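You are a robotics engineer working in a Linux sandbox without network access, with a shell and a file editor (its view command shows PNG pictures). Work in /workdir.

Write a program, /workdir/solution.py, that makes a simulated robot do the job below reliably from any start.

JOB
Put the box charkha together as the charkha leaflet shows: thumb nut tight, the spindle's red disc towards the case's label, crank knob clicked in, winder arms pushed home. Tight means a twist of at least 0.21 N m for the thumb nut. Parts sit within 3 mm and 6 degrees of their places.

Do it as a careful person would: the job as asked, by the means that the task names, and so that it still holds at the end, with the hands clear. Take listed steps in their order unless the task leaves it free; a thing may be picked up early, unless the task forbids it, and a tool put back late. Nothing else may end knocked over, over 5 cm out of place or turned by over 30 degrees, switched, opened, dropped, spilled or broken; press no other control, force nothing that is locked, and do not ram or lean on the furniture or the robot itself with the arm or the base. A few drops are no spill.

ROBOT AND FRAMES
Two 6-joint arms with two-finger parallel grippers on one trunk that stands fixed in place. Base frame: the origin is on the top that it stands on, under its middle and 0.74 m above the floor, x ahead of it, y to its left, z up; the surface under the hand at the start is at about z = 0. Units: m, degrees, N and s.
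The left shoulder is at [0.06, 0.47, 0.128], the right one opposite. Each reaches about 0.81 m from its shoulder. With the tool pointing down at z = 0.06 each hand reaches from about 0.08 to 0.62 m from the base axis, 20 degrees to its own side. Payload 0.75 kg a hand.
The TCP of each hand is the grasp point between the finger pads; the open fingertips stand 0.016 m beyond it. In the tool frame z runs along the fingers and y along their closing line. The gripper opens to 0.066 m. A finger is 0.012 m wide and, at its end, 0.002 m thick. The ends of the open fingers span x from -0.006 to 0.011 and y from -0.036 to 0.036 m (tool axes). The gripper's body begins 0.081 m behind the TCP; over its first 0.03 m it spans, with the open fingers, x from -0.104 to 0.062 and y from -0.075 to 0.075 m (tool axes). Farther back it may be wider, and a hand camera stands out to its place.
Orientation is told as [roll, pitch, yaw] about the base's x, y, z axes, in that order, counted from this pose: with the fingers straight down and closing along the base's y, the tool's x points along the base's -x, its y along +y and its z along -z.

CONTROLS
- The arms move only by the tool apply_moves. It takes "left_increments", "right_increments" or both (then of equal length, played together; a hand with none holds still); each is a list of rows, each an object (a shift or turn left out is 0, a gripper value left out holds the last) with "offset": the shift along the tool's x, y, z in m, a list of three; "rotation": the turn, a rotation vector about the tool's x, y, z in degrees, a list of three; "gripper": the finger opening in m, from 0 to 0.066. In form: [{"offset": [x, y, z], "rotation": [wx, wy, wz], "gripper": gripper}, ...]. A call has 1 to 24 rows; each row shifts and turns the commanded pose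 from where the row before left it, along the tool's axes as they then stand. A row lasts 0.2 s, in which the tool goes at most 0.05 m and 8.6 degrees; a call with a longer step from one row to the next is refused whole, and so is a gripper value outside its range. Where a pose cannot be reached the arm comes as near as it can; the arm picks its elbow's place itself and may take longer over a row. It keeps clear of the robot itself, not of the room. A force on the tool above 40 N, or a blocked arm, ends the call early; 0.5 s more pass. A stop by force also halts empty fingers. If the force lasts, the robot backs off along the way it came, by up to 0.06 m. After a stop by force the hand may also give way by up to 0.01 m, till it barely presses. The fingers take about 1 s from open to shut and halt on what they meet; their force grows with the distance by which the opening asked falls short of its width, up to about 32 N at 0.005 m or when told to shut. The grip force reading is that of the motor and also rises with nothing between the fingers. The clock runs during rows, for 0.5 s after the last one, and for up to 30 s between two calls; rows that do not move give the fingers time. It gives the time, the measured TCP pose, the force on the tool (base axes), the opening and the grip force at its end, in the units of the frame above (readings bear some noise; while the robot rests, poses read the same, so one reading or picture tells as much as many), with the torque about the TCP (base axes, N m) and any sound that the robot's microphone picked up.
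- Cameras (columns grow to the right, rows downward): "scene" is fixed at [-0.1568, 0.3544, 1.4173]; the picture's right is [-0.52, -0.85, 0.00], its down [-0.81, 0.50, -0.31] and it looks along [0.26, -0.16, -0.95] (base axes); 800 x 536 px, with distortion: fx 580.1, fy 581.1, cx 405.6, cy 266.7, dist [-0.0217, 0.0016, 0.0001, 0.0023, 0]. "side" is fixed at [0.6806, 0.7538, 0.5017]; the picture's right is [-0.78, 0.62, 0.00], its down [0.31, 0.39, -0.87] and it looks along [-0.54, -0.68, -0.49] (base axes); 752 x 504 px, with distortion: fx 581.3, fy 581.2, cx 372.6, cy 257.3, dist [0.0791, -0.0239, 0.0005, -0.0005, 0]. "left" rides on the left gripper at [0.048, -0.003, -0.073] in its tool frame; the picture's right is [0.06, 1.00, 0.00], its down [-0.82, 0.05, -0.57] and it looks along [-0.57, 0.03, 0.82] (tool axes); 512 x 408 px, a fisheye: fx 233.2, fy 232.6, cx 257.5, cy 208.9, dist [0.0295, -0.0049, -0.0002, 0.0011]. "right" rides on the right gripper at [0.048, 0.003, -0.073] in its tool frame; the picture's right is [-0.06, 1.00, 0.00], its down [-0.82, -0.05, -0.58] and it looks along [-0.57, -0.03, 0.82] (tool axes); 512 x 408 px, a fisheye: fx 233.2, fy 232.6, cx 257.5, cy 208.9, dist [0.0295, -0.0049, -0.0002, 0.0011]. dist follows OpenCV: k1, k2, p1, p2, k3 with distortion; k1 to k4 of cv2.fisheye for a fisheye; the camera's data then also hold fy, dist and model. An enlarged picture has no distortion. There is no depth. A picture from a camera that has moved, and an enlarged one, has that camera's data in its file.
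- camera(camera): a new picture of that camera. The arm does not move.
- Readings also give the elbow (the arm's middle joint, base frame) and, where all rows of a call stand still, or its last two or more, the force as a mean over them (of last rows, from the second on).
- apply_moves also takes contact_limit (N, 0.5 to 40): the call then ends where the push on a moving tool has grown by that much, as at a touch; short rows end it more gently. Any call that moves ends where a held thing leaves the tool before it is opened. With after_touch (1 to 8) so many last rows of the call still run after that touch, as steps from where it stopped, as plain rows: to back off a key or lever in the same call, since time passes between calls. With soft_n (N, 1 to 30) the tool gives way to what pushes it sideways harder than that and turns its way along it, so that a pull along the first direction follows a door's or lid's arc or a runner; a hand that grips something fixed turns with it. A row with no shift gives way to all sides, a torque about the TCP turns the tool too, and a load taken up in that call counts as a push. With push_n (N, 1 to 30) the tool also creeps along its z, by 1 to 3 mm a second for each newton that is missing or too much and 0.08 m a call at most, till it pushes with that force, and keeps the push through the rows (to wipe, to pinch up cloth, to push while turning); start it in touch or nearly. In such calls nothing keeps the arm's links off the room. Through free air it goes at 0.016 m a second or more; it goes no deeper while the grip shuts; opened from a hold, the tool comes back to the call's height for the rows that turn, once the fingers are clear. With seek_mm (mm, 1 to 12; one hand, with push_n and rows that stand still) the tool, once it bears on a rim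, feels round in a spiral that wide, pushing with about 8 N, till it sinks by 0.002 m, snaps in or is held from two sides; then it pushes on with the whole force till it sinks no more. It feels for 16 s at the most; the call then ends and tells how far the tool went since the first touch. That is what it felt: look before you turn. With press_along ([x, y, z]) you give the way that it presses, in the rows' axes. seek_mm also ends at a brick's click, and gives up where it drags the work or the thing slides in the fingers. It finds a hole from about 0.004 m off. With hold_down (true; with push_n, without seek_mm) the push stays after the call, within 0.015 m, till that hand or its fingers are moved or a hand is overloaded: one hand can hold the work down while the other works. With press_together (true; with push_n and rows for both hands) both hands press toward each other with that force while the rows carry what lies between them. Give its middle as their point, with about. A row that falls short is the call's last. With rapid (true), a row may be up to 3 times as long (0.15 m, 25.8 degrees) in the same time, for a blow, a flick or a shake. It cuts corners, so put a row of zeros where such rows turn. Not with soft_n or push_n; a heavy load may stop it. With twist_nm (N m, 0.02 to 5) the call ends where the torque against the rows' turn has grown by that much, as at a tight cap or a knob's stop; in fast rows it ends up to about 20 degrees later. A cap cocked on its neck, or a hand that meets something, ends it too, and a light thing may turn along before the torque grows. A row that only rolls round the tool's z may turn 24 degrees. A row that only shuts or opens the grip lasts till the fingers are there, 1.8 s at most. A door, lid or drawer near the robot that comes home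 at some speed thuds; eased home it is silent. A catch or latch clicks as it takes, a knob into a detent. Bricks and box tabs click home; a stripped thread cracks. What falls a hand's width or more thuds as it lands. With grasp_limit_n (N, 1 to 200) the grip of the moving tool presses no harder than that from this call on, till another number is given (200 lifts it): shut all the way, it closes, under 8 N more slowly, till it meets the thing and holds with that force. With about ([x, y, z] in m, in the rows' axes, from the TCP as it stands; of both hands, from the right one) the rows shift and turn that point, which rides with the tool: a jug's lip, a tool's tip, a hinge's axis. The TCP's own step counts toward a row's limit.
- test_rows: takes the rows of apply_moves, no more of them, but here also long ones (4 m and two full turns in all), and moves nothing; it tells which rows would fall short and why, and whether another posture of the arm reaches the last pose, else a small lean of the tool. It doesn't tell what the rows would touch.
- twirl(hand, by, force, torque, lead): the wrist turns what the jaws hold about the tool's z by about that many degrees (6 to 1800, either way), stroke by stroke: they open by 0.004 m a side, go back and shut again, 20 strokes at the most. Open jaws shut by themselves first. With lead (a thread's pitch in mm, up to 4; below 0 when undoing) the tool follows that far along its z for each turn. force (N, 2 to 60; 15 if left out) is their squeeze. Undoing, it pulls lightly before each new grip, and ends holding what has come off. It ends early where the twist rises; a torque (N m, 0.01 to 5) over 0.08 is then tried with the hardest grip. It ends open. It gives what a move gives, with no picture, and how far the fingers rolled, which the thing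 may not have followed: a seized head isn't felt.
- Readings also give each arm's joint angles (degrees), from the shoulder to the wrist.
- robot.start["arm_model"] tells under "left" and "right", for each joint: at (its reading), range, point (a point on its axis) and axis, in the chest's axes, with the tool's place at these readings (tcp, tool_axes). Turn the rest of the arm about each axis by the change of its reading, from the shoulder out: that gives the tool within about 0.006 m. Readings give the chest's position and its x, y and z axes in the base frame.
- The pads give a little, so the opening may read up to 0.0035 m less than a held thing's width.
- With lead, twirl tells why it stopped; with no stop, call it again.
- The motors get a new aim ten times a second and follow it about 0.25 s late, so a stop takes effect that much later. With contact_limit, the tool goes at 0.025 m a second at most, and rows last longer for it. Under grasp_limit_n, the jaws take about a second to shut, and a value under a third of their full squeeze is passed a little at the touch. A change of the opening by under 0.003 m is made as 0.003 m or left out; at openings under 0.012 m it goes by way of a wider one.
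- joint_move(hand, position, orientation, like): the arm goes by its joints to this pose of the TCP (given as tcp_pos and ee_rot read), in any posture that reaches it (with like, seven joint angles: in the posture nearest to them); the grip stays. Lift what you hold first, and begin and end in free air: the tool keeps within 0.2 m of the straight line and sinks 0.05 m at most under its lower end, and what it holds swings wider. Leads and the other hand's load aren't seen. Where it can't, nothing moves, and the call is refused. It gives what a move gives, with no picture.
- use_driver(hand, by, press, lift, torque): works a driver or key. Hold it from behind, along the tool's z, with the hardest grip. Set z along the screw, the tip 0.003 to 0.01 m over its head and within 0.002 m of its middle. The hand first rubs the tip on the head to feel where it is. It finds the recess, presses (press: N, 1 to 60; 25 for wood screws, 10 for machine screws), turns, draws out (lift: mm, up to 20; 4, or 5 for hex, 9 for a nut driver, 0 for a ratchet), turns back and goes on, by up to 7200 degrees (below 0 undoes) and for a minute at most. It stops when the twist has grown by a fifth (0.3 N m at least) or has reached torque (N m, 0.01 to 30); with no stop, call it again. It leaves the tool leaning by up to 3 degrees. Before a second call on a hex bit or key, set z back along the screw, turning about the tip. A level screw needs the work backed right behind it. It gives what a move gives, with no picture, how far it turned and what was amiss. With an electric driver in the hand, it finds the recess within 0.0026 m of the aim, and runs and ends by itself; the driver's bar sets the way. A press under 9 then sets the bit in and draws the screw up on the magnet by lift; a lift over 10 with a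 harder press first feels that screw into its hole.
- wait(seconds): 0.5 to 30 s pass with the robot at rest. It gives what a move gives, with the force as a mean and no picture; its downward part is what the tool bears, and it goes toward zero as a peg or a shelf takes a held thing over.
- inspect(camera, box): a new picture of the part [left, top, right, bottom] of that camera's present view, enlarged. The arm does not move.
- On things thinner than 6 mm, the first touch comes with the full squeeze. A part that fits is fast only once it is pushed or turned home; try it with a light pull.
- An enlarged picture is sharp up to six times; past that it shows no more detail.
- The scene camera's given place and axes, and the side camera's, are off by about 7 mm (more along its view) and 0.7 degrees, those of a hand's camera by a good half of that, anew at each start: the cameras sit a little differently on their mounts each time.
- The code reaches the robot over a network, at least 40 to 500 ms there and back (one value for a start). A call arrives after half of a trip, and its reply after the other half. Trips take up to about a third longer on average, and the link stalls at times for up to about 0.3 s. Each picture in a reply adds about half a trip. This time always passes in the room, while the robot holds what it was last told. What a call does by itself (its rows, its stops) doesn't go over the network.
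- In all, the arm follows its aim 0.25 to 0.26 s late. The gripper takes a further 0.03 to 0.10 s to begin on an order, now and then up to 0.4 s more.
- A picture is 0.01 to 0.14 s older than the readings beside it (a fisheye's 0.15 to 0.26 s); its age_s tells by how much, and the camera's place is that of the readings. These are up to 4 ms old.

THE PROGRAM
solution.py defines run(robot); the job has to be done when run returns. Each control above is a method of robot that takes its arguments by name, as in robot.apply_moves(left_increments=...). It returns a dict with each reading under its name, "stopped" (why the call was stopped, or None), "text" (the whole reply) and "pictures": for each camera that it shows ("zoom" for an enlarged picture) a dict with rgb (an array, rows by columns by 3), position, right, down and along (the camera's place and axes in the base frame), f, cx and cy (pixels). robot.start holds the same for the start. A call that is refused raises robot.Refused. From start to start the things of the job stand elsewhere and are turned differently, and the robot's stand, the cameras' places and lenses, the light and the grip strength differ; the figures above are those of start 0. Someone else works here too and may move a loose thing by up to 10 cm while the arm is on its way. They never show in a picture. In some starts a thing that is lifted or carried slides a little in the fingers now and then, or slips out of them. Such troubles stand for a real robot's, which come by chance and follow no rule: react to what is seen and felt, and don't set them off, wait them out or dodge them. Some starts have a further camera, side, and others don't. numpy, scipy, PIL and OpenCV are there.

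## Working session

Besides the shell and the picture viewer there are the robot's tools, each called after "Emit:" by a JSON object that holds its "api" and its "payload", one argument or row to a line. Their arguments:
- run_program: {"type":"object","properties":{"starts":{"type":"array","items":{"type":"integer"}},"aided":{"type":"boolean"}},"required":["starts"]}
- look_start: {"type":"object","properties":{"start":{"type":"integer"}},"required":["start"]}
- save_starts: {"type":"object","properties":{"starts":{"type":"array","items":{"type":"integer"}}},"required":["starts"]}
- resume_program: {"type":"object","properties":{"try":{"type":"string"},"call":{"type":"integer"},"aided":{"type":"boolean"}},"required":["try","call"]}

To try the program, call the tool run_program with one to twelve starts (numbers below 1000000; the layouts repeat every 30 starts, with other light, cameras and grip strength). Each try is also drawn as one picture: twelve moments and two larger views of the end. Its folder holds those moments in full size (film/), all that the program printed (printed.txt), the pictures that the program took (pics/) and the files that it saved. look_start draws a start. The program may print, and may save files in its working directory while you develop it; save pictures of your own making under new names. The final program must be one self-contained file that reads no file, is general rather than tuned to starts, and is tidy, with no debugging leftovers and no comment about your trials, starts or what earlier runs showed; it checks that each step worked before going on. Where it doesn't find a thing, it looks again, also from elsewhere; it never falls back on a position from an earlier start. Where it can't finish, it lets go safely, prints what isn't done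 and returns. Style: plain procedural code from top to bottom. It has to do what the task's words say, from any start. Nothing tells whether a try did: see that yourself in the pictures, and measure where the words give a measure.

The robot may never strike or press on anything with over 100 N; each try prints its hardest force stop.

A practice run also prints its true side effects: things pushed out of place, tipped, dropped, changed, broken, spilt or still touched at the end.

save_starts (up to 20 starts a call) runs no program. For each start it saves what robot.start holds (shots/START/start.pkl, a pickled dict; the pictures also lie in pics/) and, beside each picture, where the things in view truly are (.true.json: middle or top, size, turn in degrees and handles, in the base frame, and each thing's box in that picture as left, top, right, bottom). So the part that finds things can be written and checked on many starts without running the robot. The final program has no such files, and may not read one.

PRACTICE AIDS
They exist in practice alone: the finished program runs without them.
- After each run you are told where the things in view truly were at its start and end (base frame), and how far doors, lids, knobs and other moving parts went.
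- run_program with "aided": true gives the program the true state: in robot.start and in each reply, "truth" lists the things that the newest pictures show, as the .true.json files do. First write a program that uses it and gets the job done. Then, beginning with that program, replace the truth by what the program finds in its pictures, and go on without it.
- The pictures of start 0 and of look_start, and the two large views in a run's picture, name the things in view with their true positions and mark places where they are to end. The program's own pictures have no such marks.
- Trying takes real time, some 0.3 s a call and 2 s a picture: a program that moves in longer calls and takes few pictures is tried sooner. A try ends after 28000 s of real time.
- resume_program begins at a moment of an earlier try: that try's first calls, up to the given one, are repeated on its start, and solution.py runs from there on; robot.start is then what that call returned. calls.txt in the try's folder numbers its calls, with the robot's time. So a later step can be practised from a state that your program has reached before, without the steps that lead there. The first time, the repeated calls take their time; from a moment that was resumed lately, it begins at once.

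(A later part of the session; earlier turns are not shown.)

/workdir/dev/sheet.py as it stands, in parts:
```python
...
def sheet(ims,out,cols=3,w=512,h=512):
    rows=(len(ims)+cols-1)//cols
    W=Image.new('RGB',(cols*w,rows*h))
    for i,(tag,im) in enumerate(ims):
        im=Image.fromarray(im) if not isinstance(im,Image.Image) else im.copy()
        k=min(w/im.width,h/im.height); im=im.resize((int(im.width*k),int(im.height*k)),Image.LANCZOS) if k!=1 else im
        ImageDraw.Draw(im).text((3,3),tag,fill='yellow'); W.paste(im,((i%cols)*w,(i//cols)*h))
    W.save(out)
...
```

```bash
cd /workdir && cat src/f_clear.py src/g_look.py src/h_calib.py src/i_find.py
```

```text
# ---------------------------------------------------------------- keeping clear of things

things = []


def add_thing(kind, M, **more):
    things.append({"kind": kind, "pose": M, "fitted": False, **more})
    return things[-1]


def of_kind(kind):
    return [t for t in things if t["kind"] == kind]


def in_hand(thing):
    return any(arm["held"] is thing for arm in arms.values())


def obstacles(*but):
    """Surface points of all that stands on the table."""
    return np.vstack([apply(t["pose"], t["points"] if "points" in t else skin_of(t["kind"])) for t in things
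                      if not in_hand(t) and not any(t is b for b in but)]).astype(np.float32)


def gap_to(model, M, points, most=0.03):
    """How far a model at M keeps from the points and from the table, up to most."""
    points = points[(np.abs(points - M[:3, 3]) < 0.27).all(1)]
    local, gap = (points - M[:3, 3]) @ M[:3, :3], most
    for c in model["cells"]:
        gap = min(gap, (c["corners"] @ M[2, :3]).min() + M[2, 3] + 3 * MM)
        near = local[(np.abs(local - c["middle"]) < c["radius"] + most).all(1)]
        if len(near):
            gap = min(gap, (near @ c["planes"][:, :3].T - c["planes"][:, 3]).max(1).min())
    return gap


def arm_gap(arm, q, opening, points, load=None):
    """How far the hand, with its load, and the forearm keep from the points and from the upper arm."""
    elbow, wrist, _ = links(arm, q)
    M = tool_pose(arm, q)
    hand = gripper(round(opening))
    gap = min(gap_to(hand, M, points), gap_to(hand, M, np.linspace(arm["shoulder"], elbow, 12), 0.07) - 0.04)
    high = points[points[:, 2] > min(elbow[2], wrist[2]) - 0.08]
    if len(high):
        along = np.clip((high - elbow) @ (wrist - elbow) / FOREARM ** 2, 0, 1)
        gap = min(gap, norm(high - elbow - along[:, None] * (wrist - elbow), axis=1).min() - 0.045)
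    if load:
        gap = min(gap, gap_to(MODELS[load["kind"]], M @ load["grip"], points))
    return gap


def raised(arm, M, height):
    """Joint angles with the tool at that height over M, drawn towards the shoulder if it cannot reach."""
    inward = unit((arm["shoulder"] - M[:3, 3]) * (1, 1, 0))
    rise = max(0, height - M[2, 3])
    for pull in np.linspace(0, 1.2 * rise, 9):
        q = aim(arm, shift(*(inward * pull + UP * rise)) @ M)
        if in_range(q, 0.3):
            return q


def spaced(arm, a, b, gap):
    """Joint angles on the way from a to b, with the hand moving about so far from one to the next."""
    A, B = tool_pose(arm, a), tool_pose(arm, b)
    way = norm(A[:3, 3] - B[:3, 3]) + 0.12 * np.abs(b - a)[3:].max()
    return list(np.linspace(a, b, int(way / gap) + 2)[1:])


def route(arm, goal):
    """The lowest way to the goal, up, across and down, that keeps well clear of everything."""
    points, here, end = obstacles(), tool_pose(arm), aim(arm, goal)

    def gap(q):
        return arm_gap(arm, q, max(arm["width"], arm["opening"]), points, arm["held"])

    least = min(gap(arm["q"]), gap(end), 4 * MM) - 2 * MM
    for height in (0, 0.07, 0.1, 0.13, 0.16, 0.2, 0.25, 0.31):
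        first, last = raised(arm, here, height), raised(arm, goal, height)
        if first is None or last is None:
            continue
        up, down = spaced(arm, arm["q"], first, 0.02), spaced(arm, last, end, 0.02)
        if all(gap(q) > 14 * MM for q in [first, *spaced(arm, first, last, 0.015)]) and all(
                gap(q) > least for q in up + down):
            return [*up, first, last, last, *down] if height else [end]


def travel(arm, goal):
    """Take the tool to the goal through free air."""
    for other in arms.values():
        if other is not arm and not other.get("parked"):
            park(other)
    arm["parked"] = False
    go(arm, goal)


def go(arm, goal):
    path = route(arm, goal) if in_range(aim(arm, goal)) else None
    if path is None:
        raise Trouble("there is no clear way for the %s hand" % arm["name"])
    arm["trim"] = np.zeros(6)
    stopped = follow(arm, path)["stopped"]
    if stopped:
        raise Trouble("the %s hand was stopped on its way (%s)" % (arm["name"], stopped))
    renew_command(arm)


def park(arm):
    side = np.sign(arm["shoulder"][1])
    go(arm, pose(rot_z(-0.3 * side) @ DOWN, (0.3, 0.45 * side, 0.27)))
    arm["parked"] = True


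# ---------------------------------------------------------------- looking

def camera_pose(picture):
    U, _, V = np.linalg.svd(np.c_[picture["right"], picture["down"], picture["along"]])
    return pose(U @ V, picture["position"])


def aimed(view):
    """The view, with the camera's pose by the arm's present calibration."""
    arm = arms[view["arm"]]
    view["tool"] = tool_pose(arm, view["q"])
    view["pose"] = view["tool"] @ arm["mount"]
    view["hiders"] = [(model, view["tool"] @ M) for model, M in view["hand"]]
    return view


def take_picture(arm, points=None, margin=14):
    """A picture by the hand's camera; given points, an enlarged one of what lies round them."""
    if points is None:
        reply = arm["robot"].camera(camera=arm["name"])
    else:
        u = pixels(arm["robot"].start["pictures"][arm["name"]], apply(inv(tool_pose(arm) @ arm["mount"]), points))
        half = float(np.clip((u.max(0) - u.min(0)).max() / 2 + margin, 45, 150))
        x, y = np.clip((u.max(0) + u.min(0)) / 2, half, (512 - half, 408 - half)).tolist()
        reply = arm["robot"].inspect(camera=arm["name"], box=[x - half, y - half, x + half, y + half])
    view = dict(next(iter(reply["pictures"].values())), arm=arm["name"], q=arm["q"], width=arm["width"])
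    keep(view)  #DBG
    view["hand"] = [(seen_fingers(round(arm["width"])), np.eye(4))]
    if arm["held"]:
        view["hand"].append((MODELS[arm["held"]["kind"]], arm["held"]["grip"]))
    return aimed(view)


def viewpoints(arm, target, distance, way=-UP, yaws=range(0, 360, 30)):
    """Tool poses from which the camera has a free view of the target, the likeliest first."""
    sight = DOWN @ unit(np.array([-0.12, 0, 1]))
    ways = [way] + [rot(lean * DEG * unit(np.cross(way, (np.cos(a), np.sin(a), 0.01)))) @ way
                    for lean in (12, 24, 36, 48) for a in np.arange(8) * np.pi / 4]
    found = []
    for w in ways:
        for yaw in yaws:
            R = turn_onto(rot_z(yaw * DEG) @ sight, w) @ rot_z(yaw * DEG) @ DOWN
            M = pose(R, target - w * distance - R @ arm["mount"][:3, 3])
            q = aim(arm, M)
            if in_range(q, 1.5):
                found.append((np.arccos(min(1, w @ way)) + 0.05 * np.abs(q - arm["q"]).sum(), len(found), M, q))
    points = obstacles()
    return (M for _, _, M, q in sorted(found) if arm_gap(arm, q, OPEN, points, arm["held"]) > 20 * MM)


def look_at(arm, target, distance, **more):
    """Go and take a picture of the target, or return None if the hand cannot get there."""
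    for _, M in zip(range(3), viewpoints(arm, target, distance, **more)):
        try:
            travel(arm, M)
        except Trouble:
            continue
        return take_picture(arm)


# ---------------------------------------------------------------- calibrating the arms

BACKDROP = [(bulk(box(-900, 900, -900, 900, 300, 310, (340, 340, 340))), np.eye(4))]
ERROR_SPREAD = np.r_[np.radians([2, 2, 2, 2, 2, 2]), np.full(3, 6 * MM)]


def fit_mount(arm, views):
    """Find where the camera sits on the hand from pictures of the fingers. Returns how well they fit."""
    views = [dict(v, pose=arm["mount"], hiders=[], subject=seen_fingers(round(v["width"], 1))) for v in views]
    sigma = [4 * MM] * 3 + [0.25 * DEG] * 3
    tries = [fit(None, shift(0, 0, z * MM), views, sigma, BACKDROP) for z in (0, -4, 4)]
    M, score, _ = max(tries, key=lambda t: t[1])
    note("mount", arm["name"], untwist(M) / MM, [round(t[1], 2) for t in tries])  #DBG
    if score > 0.5:
        arm["mount"] = inv(M) @ arm["mount"]
    return score


def about_camera(view, M, shift_sigma, turn_sigma):
    """The spread of a model's pose M that comes from doubt about the camera's place and direction."""
    K = inv(M) @ view["pose"]
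    R = K[:3, :3]
    return np.block([[R * shift_sigma, np.cross(K[:3, 3], R.T).T * turn_sigma], [0 * R, R * turn_sigma]])


def sight_case(view, case, doubt, others=(), zooms=()):
    """Fit the case in one view and keep the result for calibrating. Returns the fit's score."""
    M = case["pose"]
    for k in (doubt, doubt / 3) if doubt > 1 else (doubt,):
        M, score, cov = fit(MODELS["case"], M, [view, *zooms], about_camera(view, M, 2.5 * MM * k, 0.6 * DEG * k), others)
    if score > 0.55:
        play_in_joints = about_camera(view, M, 0.6 * MM, 0.12 * DEG)
        weight = inv(np.linalg.cholesky(2 * cov + play_in_joints @ play_in_joints.T))
        arms[view["arm"]]["sightings"].append((view["q"], inv(view["tool"]) @ M, weight))
    return score


def misfits(arm, errors, case_pose):
    trial = dict(arm, errors=errors)
    out = [weight @ untwist(inv(tool_pose(trial, q) @ seen) @ case_pose) for q, seen, weight in arm["sightings"]]
    return np.concatenate([errors / ERROR_SPREAD] + [r / (1 + r @ r / 16) ** 0.4 for r in out])


def calibrate_arm(arm, case):
    """Fit the arm's joint offsets and the shift of its base to its sightings of the case."""
    arm["errors"] = least_squares(lambda e: misfits(arm, e, case["pose"]), arm["errors"], x_scale=ERROR_SPREAD,
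                                  ftol=1e-4).x


def calibrate_both(case):
    """The same for both arms at once, with the place of the case free as well."""
    def case_pose(x):
        return upright((x[18], x[19], 0), x[20])

    left, right, M = arms["left"], arms["right"], case["pose"]
    x = least_squares(lambda x: np.r_[misfits(left, x[:9], case_pose(x)), misfits(right, x[9:18], case_pose(x))],
                      np.r_[left["errors"], right["errors"], M[:2, 3], heading(M[:, 0])], ftol=1e-4).x
    left["errors"], right["errors"], case["pose"] = x[:9], x[9:18], case_pose(x)


# ---------------------------------------------------------------- finding things on the cloth

HIDDEN, BARE, PALE, OTHER = range(4)
CELL = 4 * MM
GRID = np.stack(np.meshgrid(np.arange(-0.16, 0.84, CELL), np.arange(-0.72, 0.8, CELL), 0, indexing="ij"), -1)[:, :, 0]


def shades(view):
    """Brightness, warmth and greenness of each pixel."""
    g = np.log(cv2.GaussianBlur(view["rgb"], (0, 0), 0.7).astype(np.float32) + 8)
    return np.stack([g.mean(2), g[..., 0] - g[..., 2], g[..., 1] - (g[..., 0] + g[..., 2]) / 2], 2)


def learn_cloth(arm, views):
    """The cloth is the bluest large surface that the camera sees past the fingers."""
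    seen = np.vstack([shades(v)[:170:4, 100:412:4].reshape(-1, 3) for v in views])
    arm["cloth"] = np.median(seen[seen[:, 1] < np.percentile(seen[:, 1], 15) + 0.1], 0)


def grown(mask, by):
    return cv2.dilate(mask.astype(np.uint8), cv2.getStructuringElement(cv2.MORPH_ELLIPSE, (2 * by + 1,) * 2)) > 0


def covered_by(scene, view):
    """The pixels of a fisheye picture that these solids cover."""
    rays = arms[view["arm"]]["rays"][::2, ::2]
    depth = cast(scene, view["pose"][:3, 3], rays.reshape(-1, 3) @ view["pose"][:3, :3].T)[0]
    return (depth < 9).reshape(rays.shape[:2]).repeat(2, 0).repeat(2, 1)


def surfaces(view):
    """What each pixel shows: bare cloth, something pale, something else, or nothing that can be told."""
    if "surfaces" not in view:
        shade = shades(view) - arms[view["arm"]]["cloth"]
        bright, warm, green = shade.transpose(2, 0, 1)
        like = (np.abs(warm) < 0.08) & (np.abs(green) < 0.05) & (np.abs(bright) < 0.5)
        bright -= np.median(bright[like]) if like.sum() > 3000 else 0
        out = np.where((bright > 0.2) & (warm < 0.45), PALE, OTHER).astype(np.uint8)
        out[(bright < -0.4) & (warm < 0.46)] = HIDDEN
        out[(warm + 0.3 * np.maximum(bright, 0) < 0.21) & (bright < 0.36) & (bright > -1.1) & (np.abs(green) < 0.07)] = BARE
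        view["blind"] = grown(covered_by(view["hiders"], view), 5)
        view["blind"] |= ~in_picture(view, np.indices(out.shape)[::-1].transpose(1, 2, 0), 2)
        view["surfaces"], view["shade"] = np.where(view["blind"], HIDDEN, out).astype(np.uint8), shade
    return view["surfaces"]


def table_votes(views):
    """For each kind of surface and each cell of the table, in how many views it is seen there."""
    votes = np.zeros((4, *GRID.shape[:2]), np.float32)
    for view in views:
        u = pixels(view, apply(inv(view["pose"]), GRID)).astype(np.float32)
        seen = cv2.remap(surfaces(view), u[..., 0], u[..., 1], cv2.INTER_NEAREST)
        away = norm(GRID - view["pose"][:3, 3], axis=2) / view["pose"][2, 3]
        votes += (seen == np.arange(4)[:, None, None]) * np.clip(3 - 1.4 * away, 0, 1)
    return votes


def guess_case(views):
    """Where a patch of the case's size and wood lies in a border of cloth."""
    votes = table_votes(views)
    wood = (votes[OTHER] - votes[BARE] - votes[PALE]) / (votes[1:].sum(0) + 0.5)
    cloth = votes[BARE] / (votes[1:].sum(0) + 0.5)
    offsets = np.indices((131, 131)).transpose(1, 2, 0) * CELL - 65 * CELL
    best = (-9, None)
    for yaw in np.arange(0, np.pi, 5 * DEG):
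        beyond = (np.abs(offsets @ rot_z(yaw)[:2, :2]) - (0.19, 0.08)).max(2)
        inside, border = np.float32(beyond < 0), np.float32((beyond > 0.01) & (beyond < 0.035))
        score = cv2.filter2D(wood, -1, inside / inside.sum()) + cv2.filter2D(cloth, -1, border / border.sum())
        best = max(best, (score.max(), upright(GRID.reshape(-1, 3)[score.argmax()], yaw)), key=lambda b: b[0])
    return best[1] if best[0] > 0.9 else None


def map_strangers(views):
    """Points on what stands on the table besides the known things: low clutter, and leaflets that slope up."""
    votes = table_votes(views)
    seen = votes[1:].sum(0)
    known = np.zeros(seen.shape, bool)
    for thing in things:
        if thing["kind"] != "strangers":
            cells = np.round((apply(thing["pose"], skin_of(thing["kind"])) - GRID[0, 0]) / CELL).astype(int)
            known[tuple(np.clip(cells[:, :2], 0, np.array(known.shape) - 1).T)] = True
    taken = (votes[BARE] < 0.15 * seen + 0.3) & ~grown(known, 3)
    taken = grown(~grown(~taken, 1), 1)
    ahead = np.r_[np.zeros(24), np.ones(25)][:, None] / 25
    paper = cv2.filter2D(np.float32(votes[PALE] >= 0.4 * seen), -1, ahead) > 0.3
    foot = (cv2.filter2D(np.float32(taken), -1, ahead) > 0.95) & paper & (GRID[..., 0] > 0.4)
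    rise = 1.4 * CELL * np.cumsum(np.maximum.accumulate(foot, 0), 0)
    height = np.maximum(np.minimum(rise, 0.28), taken * np.where(seen > 0.3, 0.022, 0.06))
    height = cv2.dilate(height, np.ones((2, 2)))[::2, ::2]
    lowest = cv2.erode(height, np.ones((3, 3)))
    return np.vstack([(GRID[::2, ::2] + (height - drop)[..., None] * UP)[height - drop > lowest * (drop > 0)]
                      for drop in np.arange(0, 0.28, 0.012)])


def solids(*but):
    return [(MODELS[t["kind"]], t["pose"]) for t in things
            if t["kind"] in MODELS and not in_hand(t) and not any(t is b for b in but)]


def loose(kind, M, shifts, turns):
    """The spread of a part that may be shifted along the base's axes and turned about them at its middle."""
    R = M[:3, :3].T
    return np.block([[R * shifts, np.cross(middle_of(kind), R.T).T * turns], [0 * R, R * turns]])


def blobs_in(view):
    """The patches of a picture that are not cloth and no known thing, each with the pixels round it."""
    kinds = surfaces(view)
    known = grown(covered_by(solids(), view), 3)
    count, labels, boxes, _ = cv2.connectedComponentsWithStats(np.uint8((kinds >= PALE) & ~known))
    rays, found = arms[view["arm"]]["rays"], []
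    for k in range(1, count):
        x, y, w, h, area = boxes[k]
        pad = max(w, h) // 2 + 3
        step = 1 + (max(w, h) + 2 * pad) // 60
        part = np.s_[max(0, y - pad):y + h + pad, max(0, x - pad):x + w + pad]
        mask, cut = labels[part] == k, (view["blind"] | known)[part]
        rim = grown(mask, 1) & ~mask
        told = (~cut & (kinds[part] != HIDDEN))[::step, ::step]
        blob = {"view": view, "rays": rays[part][::step, ::step][told] @ view["pose"][:3, :3].T,
                "mask": mask[::step, ::step][told], "cut": cut[rim].mean(), "shade": np.median(view["shade"][part][mask], 0)}
        if 45 < area < 30000 and blob["cut"] < 0.5 and blob["mask"].sum() > 20:
            blob["middle"] = unit(blob["rays"][blob["mask"]].mean(0))
            if blob["middle"][2] < -0.55:
                found.append(blob)
    return found


def match_shape(blob, kind, stance, floor):
    """The pose, in one stance, whose silhouette is most like the blob, and how much they overlap."""
    eye, rays, mask = blob["view"]["pose"][:3, 3], blob["rays"], blob["mask"]
    height = floor + apply(stance, middle_of(kind))[2]

    def on_plane(ray):
        return (eye + ray * (height - eye[2]) / ray[2]) * (1, 1, 0)

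    best = (0, None)
    for yaw in np.arange(1 if kind in ROUND and abs(stance[2, 2]) > 0.999 else 24) * 15 * DEG:
        M = upright(on_plane(blob["middle"]) + floor * UP, yaw) @ stance
        hit = cast([(MODELS[kind], M)], eye, rays)[0] < 9
        if not 0.35 < hit.sum() / mask.sum() < 2:
            break
        M = shift(*on_plane(blob["middle"]) - on_plane(rays[hit].mean(0))) @ M
        hit = cast([(MODELS[kind], M)], eye, rays)[0] < 9
        best = max(best, ((hit & mask).sum() / (hit | mask).sum(), M), key=lambda b: b[0])
    return best


def colour_fits(kind, shade):
    bright, warm, green = shade
    if kind == "crank knob":
        return green < -0.17
    if kind == "thumb nut":
        return warm < 0.55 and bright > -0.1
    if kind == "winder hub":
        return green < -0.03 and bright < 0.15
    return green > -0.03 if kind in ("spindle holder", "winder arm", "small wheel", "large wheel", "brass bush") else True


def best_views(views, kind, M, count=3):
    """The views in which a part at M is nearest and least hidden."""
    ranked = []
    for view in views:
        u = pixels(view, apply(inv(view["pose"]) @ M, skin_of(kind)[::9]))
        inside = in_picture(view, u)
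        surfaces(view)
        share = (~view["blind"][tuple(u[inside].astype(int).T[::-1])]).sum() / len(u)
        if share > 0.6:
            ranked.append((norm(view["pose"][:3, 3] - M[:3, 3]) / share ** 2, len(ranked), view))
    return [view for _, _, view in sorted(ranked)[:count]]


def confirm(kind, M, views):
    """Fit a guess to the edges in the best views. Returns the mean score and pose."""
    others = solids()
    for turn in (8 * DEG, 2 * DEG):
        spread = loose(kind, M, np.array([2.5, 2.5, 0.3]) * MM, np.array([0.002, 0.002, turn]))
        fits = [fit(MODELS[kind], M, [view], spread, others) for view in best_views(views, kind, M)]
        if not fits:
            return 0, M
        scores = np.array([f[1] for f in fits])
        M = M @ twist(np.average([untwist(inv(M) @ f[0]) for f in fits], 0, scores ** 4 + 1e-9))
    return scores.mean(), M


def find_parts(views, kinds, any_stance=False):
    """All that looks like one of these kinds and is not known yet, as (score, kind, pose), the best first."""
    blobs = sorted((b for v in views for b in blobs_in(v)), key=lambda b: b["middle"][2] + 2 * b["cut"])
    found = []
    for blob in blobs:
        eye = blob["view"]["pose"][:3, 3]
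        sure = [(MODELS[kind], M) for score, kind, M in found if score > 0.62]
        if (cast(sure, eye, blob["rays"][blob["mask"]])[0] < 9).mean() > 0.3:
            continue
        guesses = [(*match_shape(blob, kind, stance, 0), kind) for kind in kinds if colour_fits(kind, blob["shade"])
                   for stance in stances(kind)[:None if any_stance else 1]]
        guesses = sorted((g for g in guesses if g[0] > 0.52), key=lambda g: -g[0])[:3]
        for overlap, M, kind in guesses:
            flips = (0,) if kind in ROUND and abs(M[2, 2]) > 0.999 else (0, np.pi)
            score, M = max((confirm(kind, about(apply(M, middle_of(kind)), rot_z(a)) @ M, views) for a in flips),
                           key=lambda f: f[0])
            found.append((score * min(1, overlap + 0.2), kind, M))
    found.sort(key=lambda f: -f[0])
    centres = [apply(M, middle_of(kind)) for _, kind, M in found]
    return [f for k, f in enumerate(found) if f[0] > 0.4 and all(norm(c - centres[k]) > 0.02 for c in centres[:k])]
```

```bash
cd /workdir && cat src/j_survey.py src/k_plan.py dev/hooks.py dev/lib.py dev/truth.py dev/x_survey.py
```

```text
# ---------------------------------------------------------------- the first look round

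KIT = {"spindle holder": 1, "thumb nut": 1, "spindle": 1, "brass bush": 2, "small wheel": 1, "large wheel": 1,
       "crank knob": 1, "winder hub": 1, "winder arm": 4, "spindle rest": 1, "knob block": 1}


def the(kind):
    return of_kind(kind)[0]


def missing_kinds():
    kinds = [kind for kind, count in KIT.items() if len(of_kind(kind)) < count]
    return kinds + ["spindle on rest"] * ("spindle" in kinds and "spindle rest" in kinds)


def adopt(found, least):
    """Take the best finds for the parts of the kit that are not known yet."""
    for score, kind, M in found:
        if score > least and kind in missing_kinds():
            note("found", kind, score, M[:3, 3], tilt_of(M) / DEG)  #DBG
            if kind == "spindle on rest":
                add_thing("spindle", M @ ON_REST)
                kind = "spindle rest"
            add_thing(kind, M)


def look_at_fingers(arm):
    """Calibrate the camera's mount against whatever lies below, moving on if the fingers do not stand out."""
    for x, y in ((0.22, 0.25), (0.3, 0.15), (0.3, 0.35)):
        travel(arm, pose(DOWN, (x, y * np.sign(arm["shoulder"][1]), 0.2)))
        views = []
        for g in (20, OPEN):
            set_fingers(arm, g)
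            tips = np.array([(0, s * (g / 2 + 12), z) for s in (1, -1) for z in (-10, 16)]) * MM
            views += [take_picture(arm), take_picture(arm, apply(tool_pose(arm), tips))]
        if fit_mount(arm, views) > 0.5:
            return
    raise Trouble("the %s camera does not show the fingers clearly" % arm["name"])


def sweep(arm, spots, distance, yaws=(0,)):
    views = [look_at(arm, np.array([x, y, 0]), distance, yaws=yaws) for x, y in spots]
    return [view for view in views if view]


def calibrate(case, views, doubts):
    for doubt in doubts:
        for arm in arms.values():
            arm["sightings"] = []
        for view in views:
            sight_case(aimed(view), case, doubt)
        calibrate_both(case)
    for view in views:
        aimed(view)


def survey():
    """Look the table over with both hands: find the case, calibrate by it, then find the parts."""
    things.clear()
    add_thing("mast", np.eye(4))
    for arm in arms.values():
        add_thing("arm base", shift(*arm["shoulder"][:2], 0))
    strangers = add_thing("strangers", np.eye(4), points=map_strangers([]))
    views, across = [], (0.04, 0.2, 0.36, 0.52)
    for arm, (out, back) in ((arms["right"], (-0.3, -0.08)), (arms["left"], (0.4, 0.16))):
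        look_at_fingers(arm)
        seen = sweep(arm, [(x, out) for x in across] + [(x, back) for x in across[::-1]], 0.33)
        learn_cloth(arm, seen)
        views += seen
    M = guess_case(views)
    if M is None:
        views += sweep(arms["left"], [(x, y) for y in (0.28, 0.04) for x in (0.15, 0.35)], 0.36)
        M = guess_case(views)
    if M is None:
        raise Trouble("the case is not to be seen")
    case = add_thing("case", M)
    calibrate(case, views, (5, 1.5))
    for arm in (arms["left"], arms["right"]):
        spot = case["pose"][:2, 3] + (0, 0.07 * np.sign(arm["shoulder"][1]))
        for yaw in (-90, 90):
            views += sweep(arm, [spot], 0.25, (yaw, 0.7 * yaw))
    calibrate(case, views, (2,))
    case["pose"] = max((case["pose"], case["pose"] @ upright((0, 0, 0), np.pi)), key=lambda M: sum(
        fit(case_fittings(), M, [view], about_camera(view, M, MM, 0.2 * DEG), [(bulk(MODELS["case"]), M)])[1]
        for view in best_views(views, "case", M, 8)))
    calibrate(case, views, (0.8,))
    note("case", case["pose"][:2, 3], heading(case["pose"][:, 0]) / DEG, *[np.r_[a["errors"][:6] / DEG, a["errors"][6:] / MM] for a in arms.values()])  #DBG
    for least in (0.6, 0.52):
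        adopt(find_parts(views, missing_kinds()), least)
    strangers["points"] = map_strangers(views)
    return views


# ---------------------------------------------------------------- choosing grasps

ACROSS, ALONG, ENDS = (0, 1, 0), (1, 0, 0), (0, 0, 1)
# Where a part may be pinched: the point, the closing line, the width, and whether it can be fitted held so.
GRIPS = {
    "spindle holder": [((20, 0, 7), ACROSS, 58, True), ((-8, 0, 7), ACROSS, 58, False),
                       ((NOTCH_X, 25, 27), ALONG, 22, False), ((NOTCH_X, -25, 27), ALONG, 22, False)],
    "thumb nut": [((0, 0, 12), ACROSS, 27.7, True)],
    "spindle": [((0, 0, 8), ACROSS, 13.5, True)],
    "brass bush": [((0, 0, 7), ACROSS, 18, True)],
    "small wheel": [((0, 0, 34), ACROSS, 30.4, True)],
    "large wheel": [((0, 0, 22), ACROSS, 30.6, True)],
    "crank knob": [((0, 0, 30), ACROSS, 17.8, True), ((0, 0, 20.5), ENDS, 41, False)],
    "winder hub": [((0, 0, 26), ACROSS, 50, True)],
    "winder arm": [((14, 0, 7), ACROSS, 12.2, True), ((-25, 0, 7), ACROSS, 12.2, False),
                   *[((37, 0, 23), (np.cos(a), np.sin(a), 0), 8, False) for a in np.arange(6) * np.pi / 6]],
}


@lru_cache(None)
def holds(kind):
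    """The ways to hold a part: each grip from all sides and at several depths, as the part's pose in the tool."""
    found, pad_x = [], 0 if kind == "thumb nut" else 2
    for point, line, width, fits in GRIPS[kind]:
        first = UP * -1 if line != ENDS else np.array(ALONG, float)
        for angle in np.arange(48) * 7.5 * DEG if line != ENDS else np.arange(1):
            z = rot(np.multiply(line, angle)) @ first
            for y in (np.array(line, float), -np.array(line, float))[:1 if kind in ROUND and line != ENDS else 2]:
                R = np.c_[np.cross(y, z), y, z]
                for depth in (8, 5.5, 3.5):
                    tool = pose(R, (point - R @ (pad_x, 0, 16 - depth)) * MM)
                    found.append({"grip": inv(tool), "width": width, "cost": 0.06 * (8 - depth) + 0.3 * (not fits),
                                  "fits": fits and (kind != "thumb nut" or angle == 0)})
    return found


def spins(kind):
    count = 24 if kind in ROUND else 4 if kind == "winder hub" else 1
    return [upright((0, 0, 0), k * 2 * np.pi / count) for k in range(count)]


def squared(kind, M):
    """The pose of a round part that lies on its side, rolled so that its y is level."""
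    if kind not in ROUND or abs(M[2, 2]) > 0.9:
        return M
    return M @ upright((0, 0, 0), np.arctan2(M[2, 1], M[2, 0]))


def strain(q, M):
    """How awkward a pose of the tool is: leaning, stretched or near a joint's end."""
    near_end = np.clip(3 - np.minimum(q - LOWEST, HIGHEST - q) / LEEWAY, 0, 3)
    return (tilt_of(M @ pose(DOWN)) / (42 * DEG)) ** 2 + 0.12 * (near_end ** 2).sum() + 0.02 * abs(q[5])


def robot_allows(arm, M, width):
    """Near the robot's own base and mast, ask it whether it would let the tool get there."""
    if norm(M[:2, 3] - arm["shoulder"][:2]) > 0.22 and norm(M[:2, 3]) > 0.12:
        return True
    end = aim(arm, M)
    way = [*np.linspace(arm["command"], aim(arm, shift(0.1, 0, 0.12) @ M), 7), aim(arm, shift(0, 0, 0.06) @ M), end]
    poses = [links(arm, q)[2] for q in way]
    rows = [{"offset": s[:3].tolist(), "rotation": np.degrees(s[3:]).tolist(), "gripper": width * MM}
            for s in (untwist(inv(A) @ B) for A, B in zip(poses, poses[1:]))]
    text = arm["robot"].test_rows(**{arm["name"] + "_increments": rows})["text"]
    note("  test", text[:150])  #DBG
    return "%d (" % len(rows) not in text


def site(thing, M, out=UP, stroke=0.0, least=3 * MM, prefer=None):
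    """A pose of a part at which it is to be taken or let go, with what stands round it."""
    points = np.vstack([obstacles(thing), apply(M, skin_of(thing["kind"])[::2]).astype(np.float32)])
    own = len(points) - len(skin_of(thing["kind"])[::2])
    near = (np.abs(points[:own] - M[:3, 3]) < 0.33).all(1)
    return {"kind": thing["kind"], "pose": squared(thing["kind"], M), "points": points[:own][near], "own": points[own:],
            "away": out * (stroke + 15 * MM), "least": least, "prefer": prefer, "known": {}}


def opening_for(width):
    return min(OPEN, round(width + 13))


def best_reach(arm, hold, place):
    """The easiest clear pose of the tool in which it has that hold on the part at that site: (cost, pose)."""
    key = arm["name"], id(hold)
    if key not in place["known"]:
        options = []
        for S in spins(place["kind"]):
            M = place["pose"] @ S @ inv(hold["grip"])
            if M[2, 2] < -0.25 and abs(M[2, 1]) < 0.12:
                qs = [aim(arm, shift(*away) @ M) for away in (0 * UP, place["away"], place["away"] + 25 * MM * UP)]
                if all(in_range(q, spare) for q, spare in zip(qs, (1, 0.8, 0.5))):
                    extra = place["prefer"](M, S) if place["prefer"] else 0
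                    options.append((strain(qs[1], M) + extra, len(options), M, qs))
        place["known"][key] = best = (np.inf, None)
        g = opening_for(hold["width"])
        for cost, _, M, qs in sorted(options):
            if cost >= best[0] or gap_to(gripper(g), M, place["own"], 0.005) < 1.5 * MM:
                break
            lowest = apply(M, gripper(g)["cells"][0]["corners"])[:, 2].min()
            if lowest < place["own"][:, 2].min() + 1 * MM:
                break
            gap = arm_gap(arm, qs[0], g, place["points"])
            if gap > place["least"]:
                gap = min(gap, arm_gap(arm, qs[1], g, place["points"]))
            cost += 0.6 * max(0, 1 - gap / (10 * MM)) ** 2
            if gap > place["least"] and cost < best[0]:
                place["known"][key] = best = (cost, M)
    return place["known"][key]


def reachable(place, only_fitting=False):
    """All holds, of either arm, that can be had at a site, as (cost, arm, hold), the best first."""
    found = []
    for hold in holds(place["kind"]):
        for arm in arms.values():
            if hold["fits"] or not only_fitting:
                cost = best_reach(arm, hold, place)[0] + hold["cost"]
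                if cost < np.inf:
                    found.append((cost, arm, hold))
    return sorted(found, key=lambda f: f[0])


def cheapest(options, place, limit=np.inf):
    """Of holds that work at one site, the best that also works at another: (cost, arm, hold)."""
    best = (limit, None, None)
    for cost, arm, hold in options:
        if cost < best[0]:
            best = min(best, (cost + best_reach(arm, hold, place)[0], arm, hold), key=lambda b: b[0])
    return best


def free_spots(thing):
    """Places on the cloth or in the case where a part can be set down, with room for the fingers round it."""
    case, kind = the("case")["pose"], thing["kind"]
    radius = norm(skin_of(kind) - middle_of(kind), axis=1).max()
    points = obstacles(thing)
    inside = (np.abs(apply(inv(case), points)[:, :2]) < (0.182, 0.072)).all(1) & (points[:, 2] < (FLOOR + 1) * MM)
    spots = [np.array([x, y, 0]) for x in np.arange(0.16, 0.5, 0.02) for y in np.arange(-0.3, 0.42, 0.02)]
    spots = [p for p in spots if (np.abs(apply(inv(case), p)[:2]) > (0.19, 0.08)).any()]
    spots += [apply(case, np.array([x, y, FLOOR]) * MM) for x in range(-70, 180, 15) for y in range(-45, 46, 15)]
    tree = cKDTree(points[~inside][:, :2])
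    room = tree.query(np.array(spots)[:, :2])[0] - radius
    return [(p, r) for p, r in zip(spots, room) if r > 14 * MM]


def plan_carry(thing, goal):
    """How to get a part to its goal: (arm, hold, site), the site being the goal or one to take it anew from."""
    kind, usable = thing["kind"], []
    finishing = reachable(goal, True)
    for least in (3 * MM, 0, -4 * MM):
        here = site(thing, thing["pose"], least=least)
        for cost, arm, hold in reachable(here):
            if (arm["name"], id(hold)) not in thing.get("failed", ()):
                usable.append((cost + (3 * MM - least) * 300, arm, hold))
        if usable:
            break
    cost, arm, hold = cheapest([u for u in usable if u[2]["fits"]], goal)
    best = (cost, arm, hold, goal)
    if usable and finishing and cost > usable[0][0] + finishing[0][0] + 1.2:
        shoulders = [usable[0][1]["shoulder"], finishing[0][1]["shoulder"]]
        spots = sorted(free_spots(thing), key=lambda s: max(abs(norm(s[0] - c) - 0.42) for c in shoulders)
                       + max(0, 0.05 - s[1]) * 2 + max(0, 0.22 - s[0][0]) + 0.1 * norm(s[0] - thing["pose"][:3, 3]))
        tried = []
        for p, _ in spots:
            if len(tried) < (3 if best[0] < 6 else 8) and all(norm(p - t) > 0.05 for t in tried):
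                tried.append(p)
                stance = stances(kind)[0]
                for yaw in np.arange(1 if kind in ROUND and stance[2, 2] > 0.9 else 12) * 30 * DEG:
                    between = site(thing, upright(p, yaw) @ stance)
                    second = cheapest(finishing, between, best[0] - usable[0][0] - 1.2)
                    if second[1]:
                        first = cheapest(usable, between, best[0] - second[0] - 1.2)
                        if first[1]:
                            best = (first[0] + second[0] + 1.2, *first[1:], between)
    if best[1] is None:
        raise Trouble("no grasp gets the %s to its place" % kind)
    note("plan", kind, best[0], best[1]["name"], "goal" if best[3] is goal else best[3]["pose"][:3, 3], "width", best[2]["width"], "depth", best[2]["cost"], "tilts", *[tilt_of(best_reach(best[1], best[2], s)[1] @ pose(DOWN)) / DEG for s in (here, best[3])])  #DBG
    return best[1], best[2], best_reach(best[1], best[2], here)[1], best[3]


# ---- development hooks
import pickle as _pk, time as _tm
_LOG = {"n": 0, "t0": _tm.time(), "views": []}
def note(*a):
    with np.printoptions(precision=2, suppress=True, linewidth=200):
        t = " ".join(("%.2f" % x if isinstance(x, float) else str(x)) for x in a)
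    open("log.txt", "a").write("[%d %.0fs cpu%.0f c%d] %s\n" % (_LOG["n"], _tm.time() - _LOG["t0"], _tm.process_time(), _LOG.get("calls", 0), t))
def keep(view):
    view["n"] = _LOG["n"]; _LOG["n"] += 1
    arm = arms[view["arm"]]
    _LOG["views"].append({k: v for k, v in view.items() if k != "rgb"} | dict(errors=arm["errors"].copy(), mount=arm["mount"].copy(), shoulder=arm["shoulder"]))
    _pk.dump(_LOG["views"], open("views.pkl", "wb"))
import glob,pickle,sys,json,time,os
exec(compile(''.join(open(f).read() for f in sorted(glob.glob('/workdir/src/*.py'))),'src','exec'))
from PIL import Image
from sheet import sheet
np.set_printoptions(precision=2,suppress=True,linewidth=200)
def note(*a): print(*[('%.2f'%x if isinstance(x,float) else x) for x in a])
def keep(v): pass
def rundir(r): return glob.glob(f'/workdir/runs/{r}')[0]
def views_of(run,idx=None):
    d=rundir(run); V=pickle.load(open(d+'/views.pkl','rb'))
    F=[f for f in sorted(glob.glob(d+'/pics/*.png')) if not os.path.basename(f).startswith('000_')]
    F=F[len(F)-len(V):] if len(F)>len(V)+1 else F
    out=[]
    for k in (range(len(V)) if idx is None else idx):
        V[k]['rgb']=np.array(Image.open(F[k]).convert('RGB')); out.append(V[k])
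    return out
def draw(v,items,others=(),scale=1,gamma=.8):
    im=cv2.resize((255*(v['rgb']/255.)**gamma).astype(np.uint8),None,fx=scale,fy=scale,interpolation=cv2.INTER_CUBIC)
    for k,(m,M) in enumerate(items):
        s=outline(m,M,v,[o for j,o in enumerate(items) if j!=k]+list(others),4/scale,1500)
        for p in (pixels(v,apply(inv(v['pose'])@M,s['X']))+.5)*scale-.5:
            x,y=int(round(p[0])),int(round(p[1])); im[y,x:x+2]=[(0,255,0),(0,255,255),(255,0,255)][k%3]
    return im
from truth import truth,start as start_of
def fake(run):
    V=views_of(run); arms.clear(); things.clear()
    for v in V:
        if v['arm'] not in arms and v.get('model')=='fisheye':
            arms[v['arm']]={'name':v['arm'],'shoulder':v['shoulder'],'errors':v['errors'].copy(),'mount':v['mount'],'sightings':[],'held':None,'rays':pixel_rays(v),'q':v['q'],'trim':np.zeros(6),'width':66,'opening':66}
    for v in V:
        v.setdefault('hand',[(seen_fingers(round(v['width'])),np.eye(4))]); aimed(v)
    return V
CASE={1:(.3,.18),6:(.3,.08)}
def true_case(s):
    c=[t for t in truth(s%30) if 'case' in t['name']]
    return upright([*(c[0]['centre'][:2] if c else CASE[s%30]),0],-np.pi/2)
S13=[0,1,6,9,14,15,17,21,26,29]
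def calibrated(s):
    V=fake(f'013_start{s}'); E,C=pickle.load(open('/workdir/dev/cal13.pkl','rb'))[s]
    for h,(e,m) in E.items(): arms[h]['errors']=e; arms[h]['mount']=m
    return [aimed(v) for v in V if v.get('model')=='fisheye' and v['width']>60],C
def true_things(s,C):
    K=C@inv(true_case(s)); out=[]
    for t in truth(s%30):
        if t['name'] not in MODELS or 'leaf' in t['name']: continue
        M=upright([*t['centre'][:2],0],t['yaw']*DEG)
        out.append((t['name'],K@M,t))
    return out
import json,pickle,glob,numpy as np
def truth(s):
    out={}
    for f in sorted(glob.glob(f'/workdir/shots/{s}/pics/*.true.json')):
        for t in json.load(open(f))['things']:
            out[(t['name'],tuple(t['centre']))]=t
    return sorted(out.values(),key=lambda t:t['name'])
def start(s): return pickle.load(open(f'/workdir/shots/{s}/start.pkl','rb'))
def run(robot):
    set_up_arms(robot)
    things.clear()
    add_thing("mast", np.eye(4))
    for arm in arms.values():
        add_thing("arm base", shift(*arm["shoulder"][:2], 0))
    guess = add_thing("unknown", np.eye(4), points=np.array([(x, y, min(.27,max(0.09,(x-.4)*1.4))) for x in np.arange(-.1, .8, .02) for y in np.arange(-.7, .7, .02)]))
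    for arm in arms.values():
        renew_command(arm)
    for name, ys in (("right", (-0.3, -0.08)), ("left", (0.4, 0.16))):
        arm = arms[name]
        travel(arm, pose(DOWN, (0.22, 0.25 * np.sign(ys[0]), 0.2)))
        for g in (20, 66):
            set_fingers(arm, g)
            take_picture(arm)
            take_picture(arm, apply(tool_pose(arm), np.array([(0, s * (g / 2 + 12), z) for s in (1, -1) for z in (-10, 16)]) * MM))
        for k, y in enumerate(ys):
            for x in (0.04, 0.2, 0.36, 0.52)[::1 - 2 * k]:
                v = look_at(arm, np.array([x, y, 0]), 0.33, yaws=(0,))
                note(name, x, y, v and v["tool"][:3, 3], v and np.degrees(v["q"]))
        for yaw, dist in ((-90, .24), (90, .24)):
            v = look_at(arm, np.array([.28, 0.0 if name == "right" else .13, 0.02]), dist, yaws=(yaw - 20, yaw, yaw + 20))
            note(name, yaw, v and v["tool"][:3, 3], v and np.degrees(v["q"]))
```

View /workdir/start0/pics/000_scene.png

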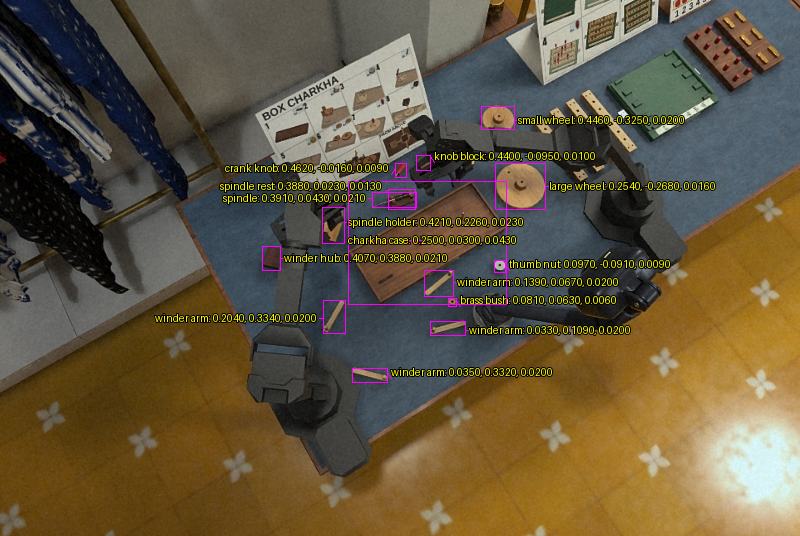

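```bash
cd /workdir && ls; ls runs | tr '\n' ' '; echo; ls runs/00[1-4]*/pics | head -80; cat shots/0/pics/000_scene.true.json | head -60; cat dev/x_dims.py dev/t_cal.py dev/t_find.py
```

```text
build.sh
dev
pics
runs
shots
solution.py
src
start0
003_start0 004_start0 005_start1 005_start6 006_start0 007_start0 007_start2 007_start3 007_start5 008_start19 008_start22 008_start7 009_start19 009_start7 010_start0 010_start1 011_start0 012_start0 013_start0 013_start1 013_start14 013_start15 013_start17 013_start21 013_start26 013_start29 013_start6 013_start9 014_start18 014_start28 
runs/003_start0/pics:
000_left.json
000_left.png
000_right.json
000_right.png
000_scene.json
000_scene.png
000_side.json
000_side.png
001_zoom.json
001_zoom.png
002_zoom.json
002_zoom.png
003_zoom.json
003_zoom.png
004_zoom.json
004_zoom.png
005_zoom.json
005_zoom.png
006_zoom.json
006_zoom.png
007_zoom.json
007_zoom.png
008_zoom.json
008_zoom.png
009_zoom.json
009_zoom.png
010_zoom.json
010_zoom.png
011_zoom.json
011_zoom.png

runs/004_start0/pics:
000_left.json
000_left.png
000_right.json
000_right.png
000_scene.json
000_scene.png
000_side.json
000_side.png
059_left.json
059_left.png
060_zoom.json
060_zoom.png
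067_left.json
067_left.png
069_left.json
069_left.png
{"time_s": 0.0, "things": [{"name": "brass bush", "centre": [0.081, 0.063, 0.006], "size": [0.018, 0.018, 0.012], "yaw": -117.0, "tilt": 0, "foot_top_z": [0.0, 0.012], "box": [448, 298, 456, 306]}, {"name": "brass bush", "centre": [0.381, -0.194, 0.006], "size": [0.018, 0.018, 0.012], "yaw": 129.0, "tilt": 0, "foot_top_z": [0.0, 0.012]}, {"name": "large wheel", "centre": [0.254, -0.268, 0.016], "size": [0.128, 0.128, 0.032], "yaw": 6.0, "tilt": 0, "foot_top_z": [0.0, 0.032], "box": [495, 163, 545, 209]}, {"name": "small wheel", "centre": [0.446, -0.325, 0.02], "size": [0.088, 0.088, 0.04], "yaw": 142.0, "tilt": 0, "foot_top_z": [0.0, 0.04], "box": [481, 106, 514, 129]}, {"name": "spindle holder", "centre": [0.421, 0.226, 0.023], "size": [0.076, 0.058, 0.046], "yaw": 133.0, "tilt": 0, "foot_top_z": [0.0, 0.046], "box": [322, 207, 344, 243]}, {"name": "spindle", "centre": [0.391, 0.043, 0.021], "size": [0.022, 0.124, 0.022], "yaw": 169.0, "tilt": 15, "foot_top_z": [0.008, 0.035], "box": [372, 192, 416, 207]}, {"name": "winder hub", "centre": [0.407, 0.388, 0.021], "size": [0.05, 0.05, 0.042], "yaw": 135.0, "tilt": 0, "foot_top_z": [0.0, 0.042], "box": [262, 246, 280, 270]}, {"name": "winder arm", "centre": [0.139, 0.067, 0.02], "size": [0.088, 0.012, 0.039], "yaw": -82.0, "tilt": 0, "foot_top_z": [0.0, 0.039], "box": [424, 270, 453, 296]}, {"name": "winder arm", "centre": [0.204, 0.334, 0.02], "size": [0.088, 0.012, 0.039], "yaw": 121.0, "tilt": 0, "foot_top_z": [0.0, 0.039], "box": [323, 300, 345, 333]}, {"name": "winder arm", "centre": [0.035, 0.332, 0.02], "size": [0.088, 0.012, 0.039], "yaw": -136.0, "tilt": 0, "foot_top_z": [0.0, 0.039], "box": [352, 368, 387, 382]}, {"name": "winder arm", "centre": [0.033, 0.109,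 0.02], "size": [0.088, 0.012, 0.039], "yaw": 73.0, "tilt": 0, "foot_top_z": [0.0, 0.039], "box": [430, 321, 465, 335]}, {"name": "crank knob", "centre": [0.462, -0.016, 0.009], "size": [0.018, 0.018, 0.041], "yaw": 44.0, "tilt": 86, "foot_top_z": [-0.003, 0.02], "box": [395, 163, 406, 177]}, {"name": "thumb nut", "centre": [0.097, -0.091, 0.009], "size": [0.028, 0.028, 0.017], "yaw": -148.0, "tilt": 0, "foot_top_z": [0.0, 0.017], "box": [494, 260, 505, 272]}, {"name": "charkha case", "centre": [0.25, 0.03, 0.043], "size": [0.38, 0.16, 0.086], "yaw": -90.0, "tilt": 0, "foot_top_z": [0.0, 0.086], "box": [348, 181, 506, 304]}, {"name": "spindle rest", "centre": [0.388, 0.023, 0.013], "size": [0.064, 0.036, 0.025], "yaw": -101.0, "tilt": 0, "foot_top_z": [0.0, 0.025], "box": [388, 189, 415, 209]}, {"name": "knob block", "centre": [0.44, -0.095, 0.01], "size": [0.06, 0.04, 0.02], "yaw": -90.0, "tilt": 0, "foot_top_z": [0.0, 0.02], "box": [416, 155, 430, 170]}]}def run(robot):
    import pickle
    set_up_arms(robot)
    views=survey(); L=[]
    case=the("case"); C=case["pose"]
    for name in ("right","left"):
        arm=arms[name]; s=np.sign(arm["shoulder"][1]); done=set()
        todo=[(t,apply(t["pose"],skin_of(t["kind"]))) for t in things if t["kind"] in KIT and t["kind"] not in("knob block",) and (t["pose"][1,3]-0.0)*s>0 and t["pose"][0,3]>.17]
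        for x0,x1 in (((-175,-95),(-40,0)) if s>0 else ((85,125),(-40,0))):
            todo.append((case,apply(C,np.array([(x,y,z) for x in(x0,x1) for y in(-40,40) for z in(10,70)])*MM)))
        for t,P in todo:
            if t["kind"] in done and t is not case: continue
            done.add(t["kind"])
            c=(P.max(0)+P.min(0))/2; size=norm(P.max(0)-P.min(0))
            for lean,az in ((0,0),(45,0),(45,120),(45,240),(62,heading(c-arm["shoulder"])/DEG)):
                way=rot_z(az*DEG)@rot_y(-lean*DEG)@-UP
                v=look_at(arm,c,(0.13 if lean<60 else .17)+size*.45,way=way)
                if v is None: continue
                rest(arm); z=take_picture(arm,P)
                L.append((things.index(t) if 0 else [k for k,u in enumerate(things) if u is t][0],v["n"],z["n"]))
                note(t["kind"],lean,az,np.degrees(np.arccos(-unit(c-v["pose"][:3,3])[2])))
    pickle.dump(dict(L=L,things=things,arms={n:{k:a[k] for k in("errors","mount","cloth")} for n,a in arms.items()}),open("dims.pkl","wb"))
from lib import *
out={}
for s in S13:
    V=fake(f'013_start{s}'); t0=time.time()
    for h in arms: fit_mount(arms[h],[v for v in V if v['arm']==h][:4])
    W=[aimed(v) for v in V if v.get('model')=='fisheye' and v['width']>60]
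    T=true_case(s); case={'pose':T@twist([.015,-.012,0,0,0,.05])}
    for doubt in (5,1.5,.7):
        for a in arms.values(): a['sightings']=[]
        sc=[sight_case(aimed(v),case,doubt) for v in W]
        calibrate_both(case)
        print(s,doubt,' '.join('%2d'%(x*100) for x in sc),untwist(inv(T)@case['pose'])[[0,1,5]]*[1e3,1e3,57],'%.1f'%(time.time()-t0))
    for a in arms.values():
        r=misfits(a,a['errors'],case['pose'])[9:].reshape(-1,6)
        print('   ',np.degrees(a['errors'][:6]),a['errors'][6:]*1e3,np.round(norm(r,axis=1),1))
    out[s]=({h:(a['errors'],a['mount']) for h,a in arms.items()},case['pose'])
pickle.dump(out,open('cal13.pkl','wb'))
from lib import *
KINDS=["spindle holder","thumb nut","spindle on rest","brass bush","small wheel","large wheel","crank knob","winder hub","winder arm","knob block"]
if len(sys.argv)<2:
  for k in KINDS+['spindle']: print(k,[(np.round(-M[2,:3],2).tolist(),round(apply(M,middle_of(k))[2]*1e3)) for M in stances(k)])
ims=[]
for s in (eval(sys.argv[1]) if len(sys.argv)>1 else S13):
    t0=time.time()
    V=fake(f'013_start{s}'); W=[v for v in V if v.get('model')=='fisheye' and v['width']>60]
    for h in arms: learn_cloth(arms[h],[v for v in W if v['arm']==h])
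    G=guess_case(W); e=untwist(inv(true_case(s))@G); g='case %d %d %d'%(e[0]*1e3,e[1]*1e3,wrap(e[5],np.pi)/DEG)
    W,C=calibrated(s)
    for h in arms: learn_cloth(arms[h],[v for v in W if v['arm']==h])
    add_thing("mast", np.eye(4)); add_thing("case",C)
    for arm in arms.values(): add_thing("arm base", shift(*arm["shoulder"][:2], 0))
    F=find_parts(W,KINDS); T=true_things(s,C); out=[]; used=set()
    for sc,k,M in F:
        c=apply(M,middle_of(k)); k2={'spindle on rest':'spindle rest'}.get(k,k)
        m=[(norm(P[:2,3]-c[:2]),i) for i,(n,P,t) in enumerate(T) if n==k2]
        if m and min(m)[0]<.015:
            i=min(m)[1]; used.add(i); P=T[i][1]; d=norm(P[:2,3]-M[:2,3])*1e3 if k!='crank knob' else min(m)[0]*1e3
            dy=wrap(heading(M[:,2 if k=='crank knob' else 0])-heading(P[:,0]),np.pi/2 if 'hub' in k else 2*np.pi)/DEG
            out.append('%s %.2f %.0f%s'%(k.split()[-1][:5],sc,d,'' if k in ROUND and k!='crank knob' else '/%.0f'%dy)); add_thing(k,M)
        else: out.append('??%s %.2f %s'%(k,sc,np.round(c[:2],2)))
    print(s,g,'%.0fs'%(time.time()-t0),' | '.join(out),'MISSING',[n for i,(n,P,t) in enumerate(T) if i not in used and n not in('spindle',)])
    P=map_strangers(W); im=np.zeros((380,250,3),np.uint8); vt=table_votes(W); im[...,2]=(255*vt[1]/(vt[1:].sum(0)+.1)).T*.6
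    for p in P[np.argsort(P[:,2])]: i,j=np.round((p-GRID[0,0])[:2]/CELL).astype(int); im[j:j+2,i:i+2]=(80+p[2]*600,80,0)
    for t in things:
        for p in apply(t['pose'],skin_of(t['kind']))[::5]: i,j=np.round((p-GRID[0,0])[:2]/CELL).astype(int); im[j,i]=(0,255,0)
    ims.append((f'{s} {len(P)}',im[::-1]))
sheet(ims,'s.png',5,375,570)
```

```bash
cd /workdir && ls pics; cat dev/sheet.py; cd dev; python3 -c "
import glob
from PIL import Image
from sheet import sheet
import numpy as np
F=sorted(glob.glob('/workdir/runs/003_start0/pics/*zoom.png'))
sheet([(f[-12:],np.array(Image.open(f).convert('RGB'))) for f in F],'s.png',4,400,300)
"
```

```text
import sys,pickle,glob
from PIL import Image,ImageDraw
def sheet(ims,out,cols=3,w=512,h=512):
    rows=(len(ims)+cols-1)//cols
    W=Image.new('RGB',(cols*w,rows*h))
    for i,(tag,im) in enumerate(ims):
        im=Image.fromarray(im) if not isinstance(im,Image.Image) else im.copy()
        k=min(w/im.width,h/im.height); im=im.resize((int(im.width*k),int(im.height*k)),Image.LANCZOS) if k!=1 else im
        ImageDraw.Draw(im).text((3,3),tag,fill='yellow'); W.paste(im,((i%cols)*w,(i//cols)*h))
    W.save(out)
if __name__=='__main__':
    run=glob.glob('/workdir/runs/'+sys.argv[1]+'*')[0]
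    idx=eval(sys.argv[2]); ims=[]
    for i in idx:
        p=pickle.load(open(f'{run}/p{i:03d}.pkl','rb')); ims.append((f"{i} {p['tag']}",p['rgb']))
    sheet(ims,'/workdir/dev/s.png' if len(sys.argv)<5 else sys.argv[4],int(sys.argv[3]) if len(sys.argv)>3 else 3)
```

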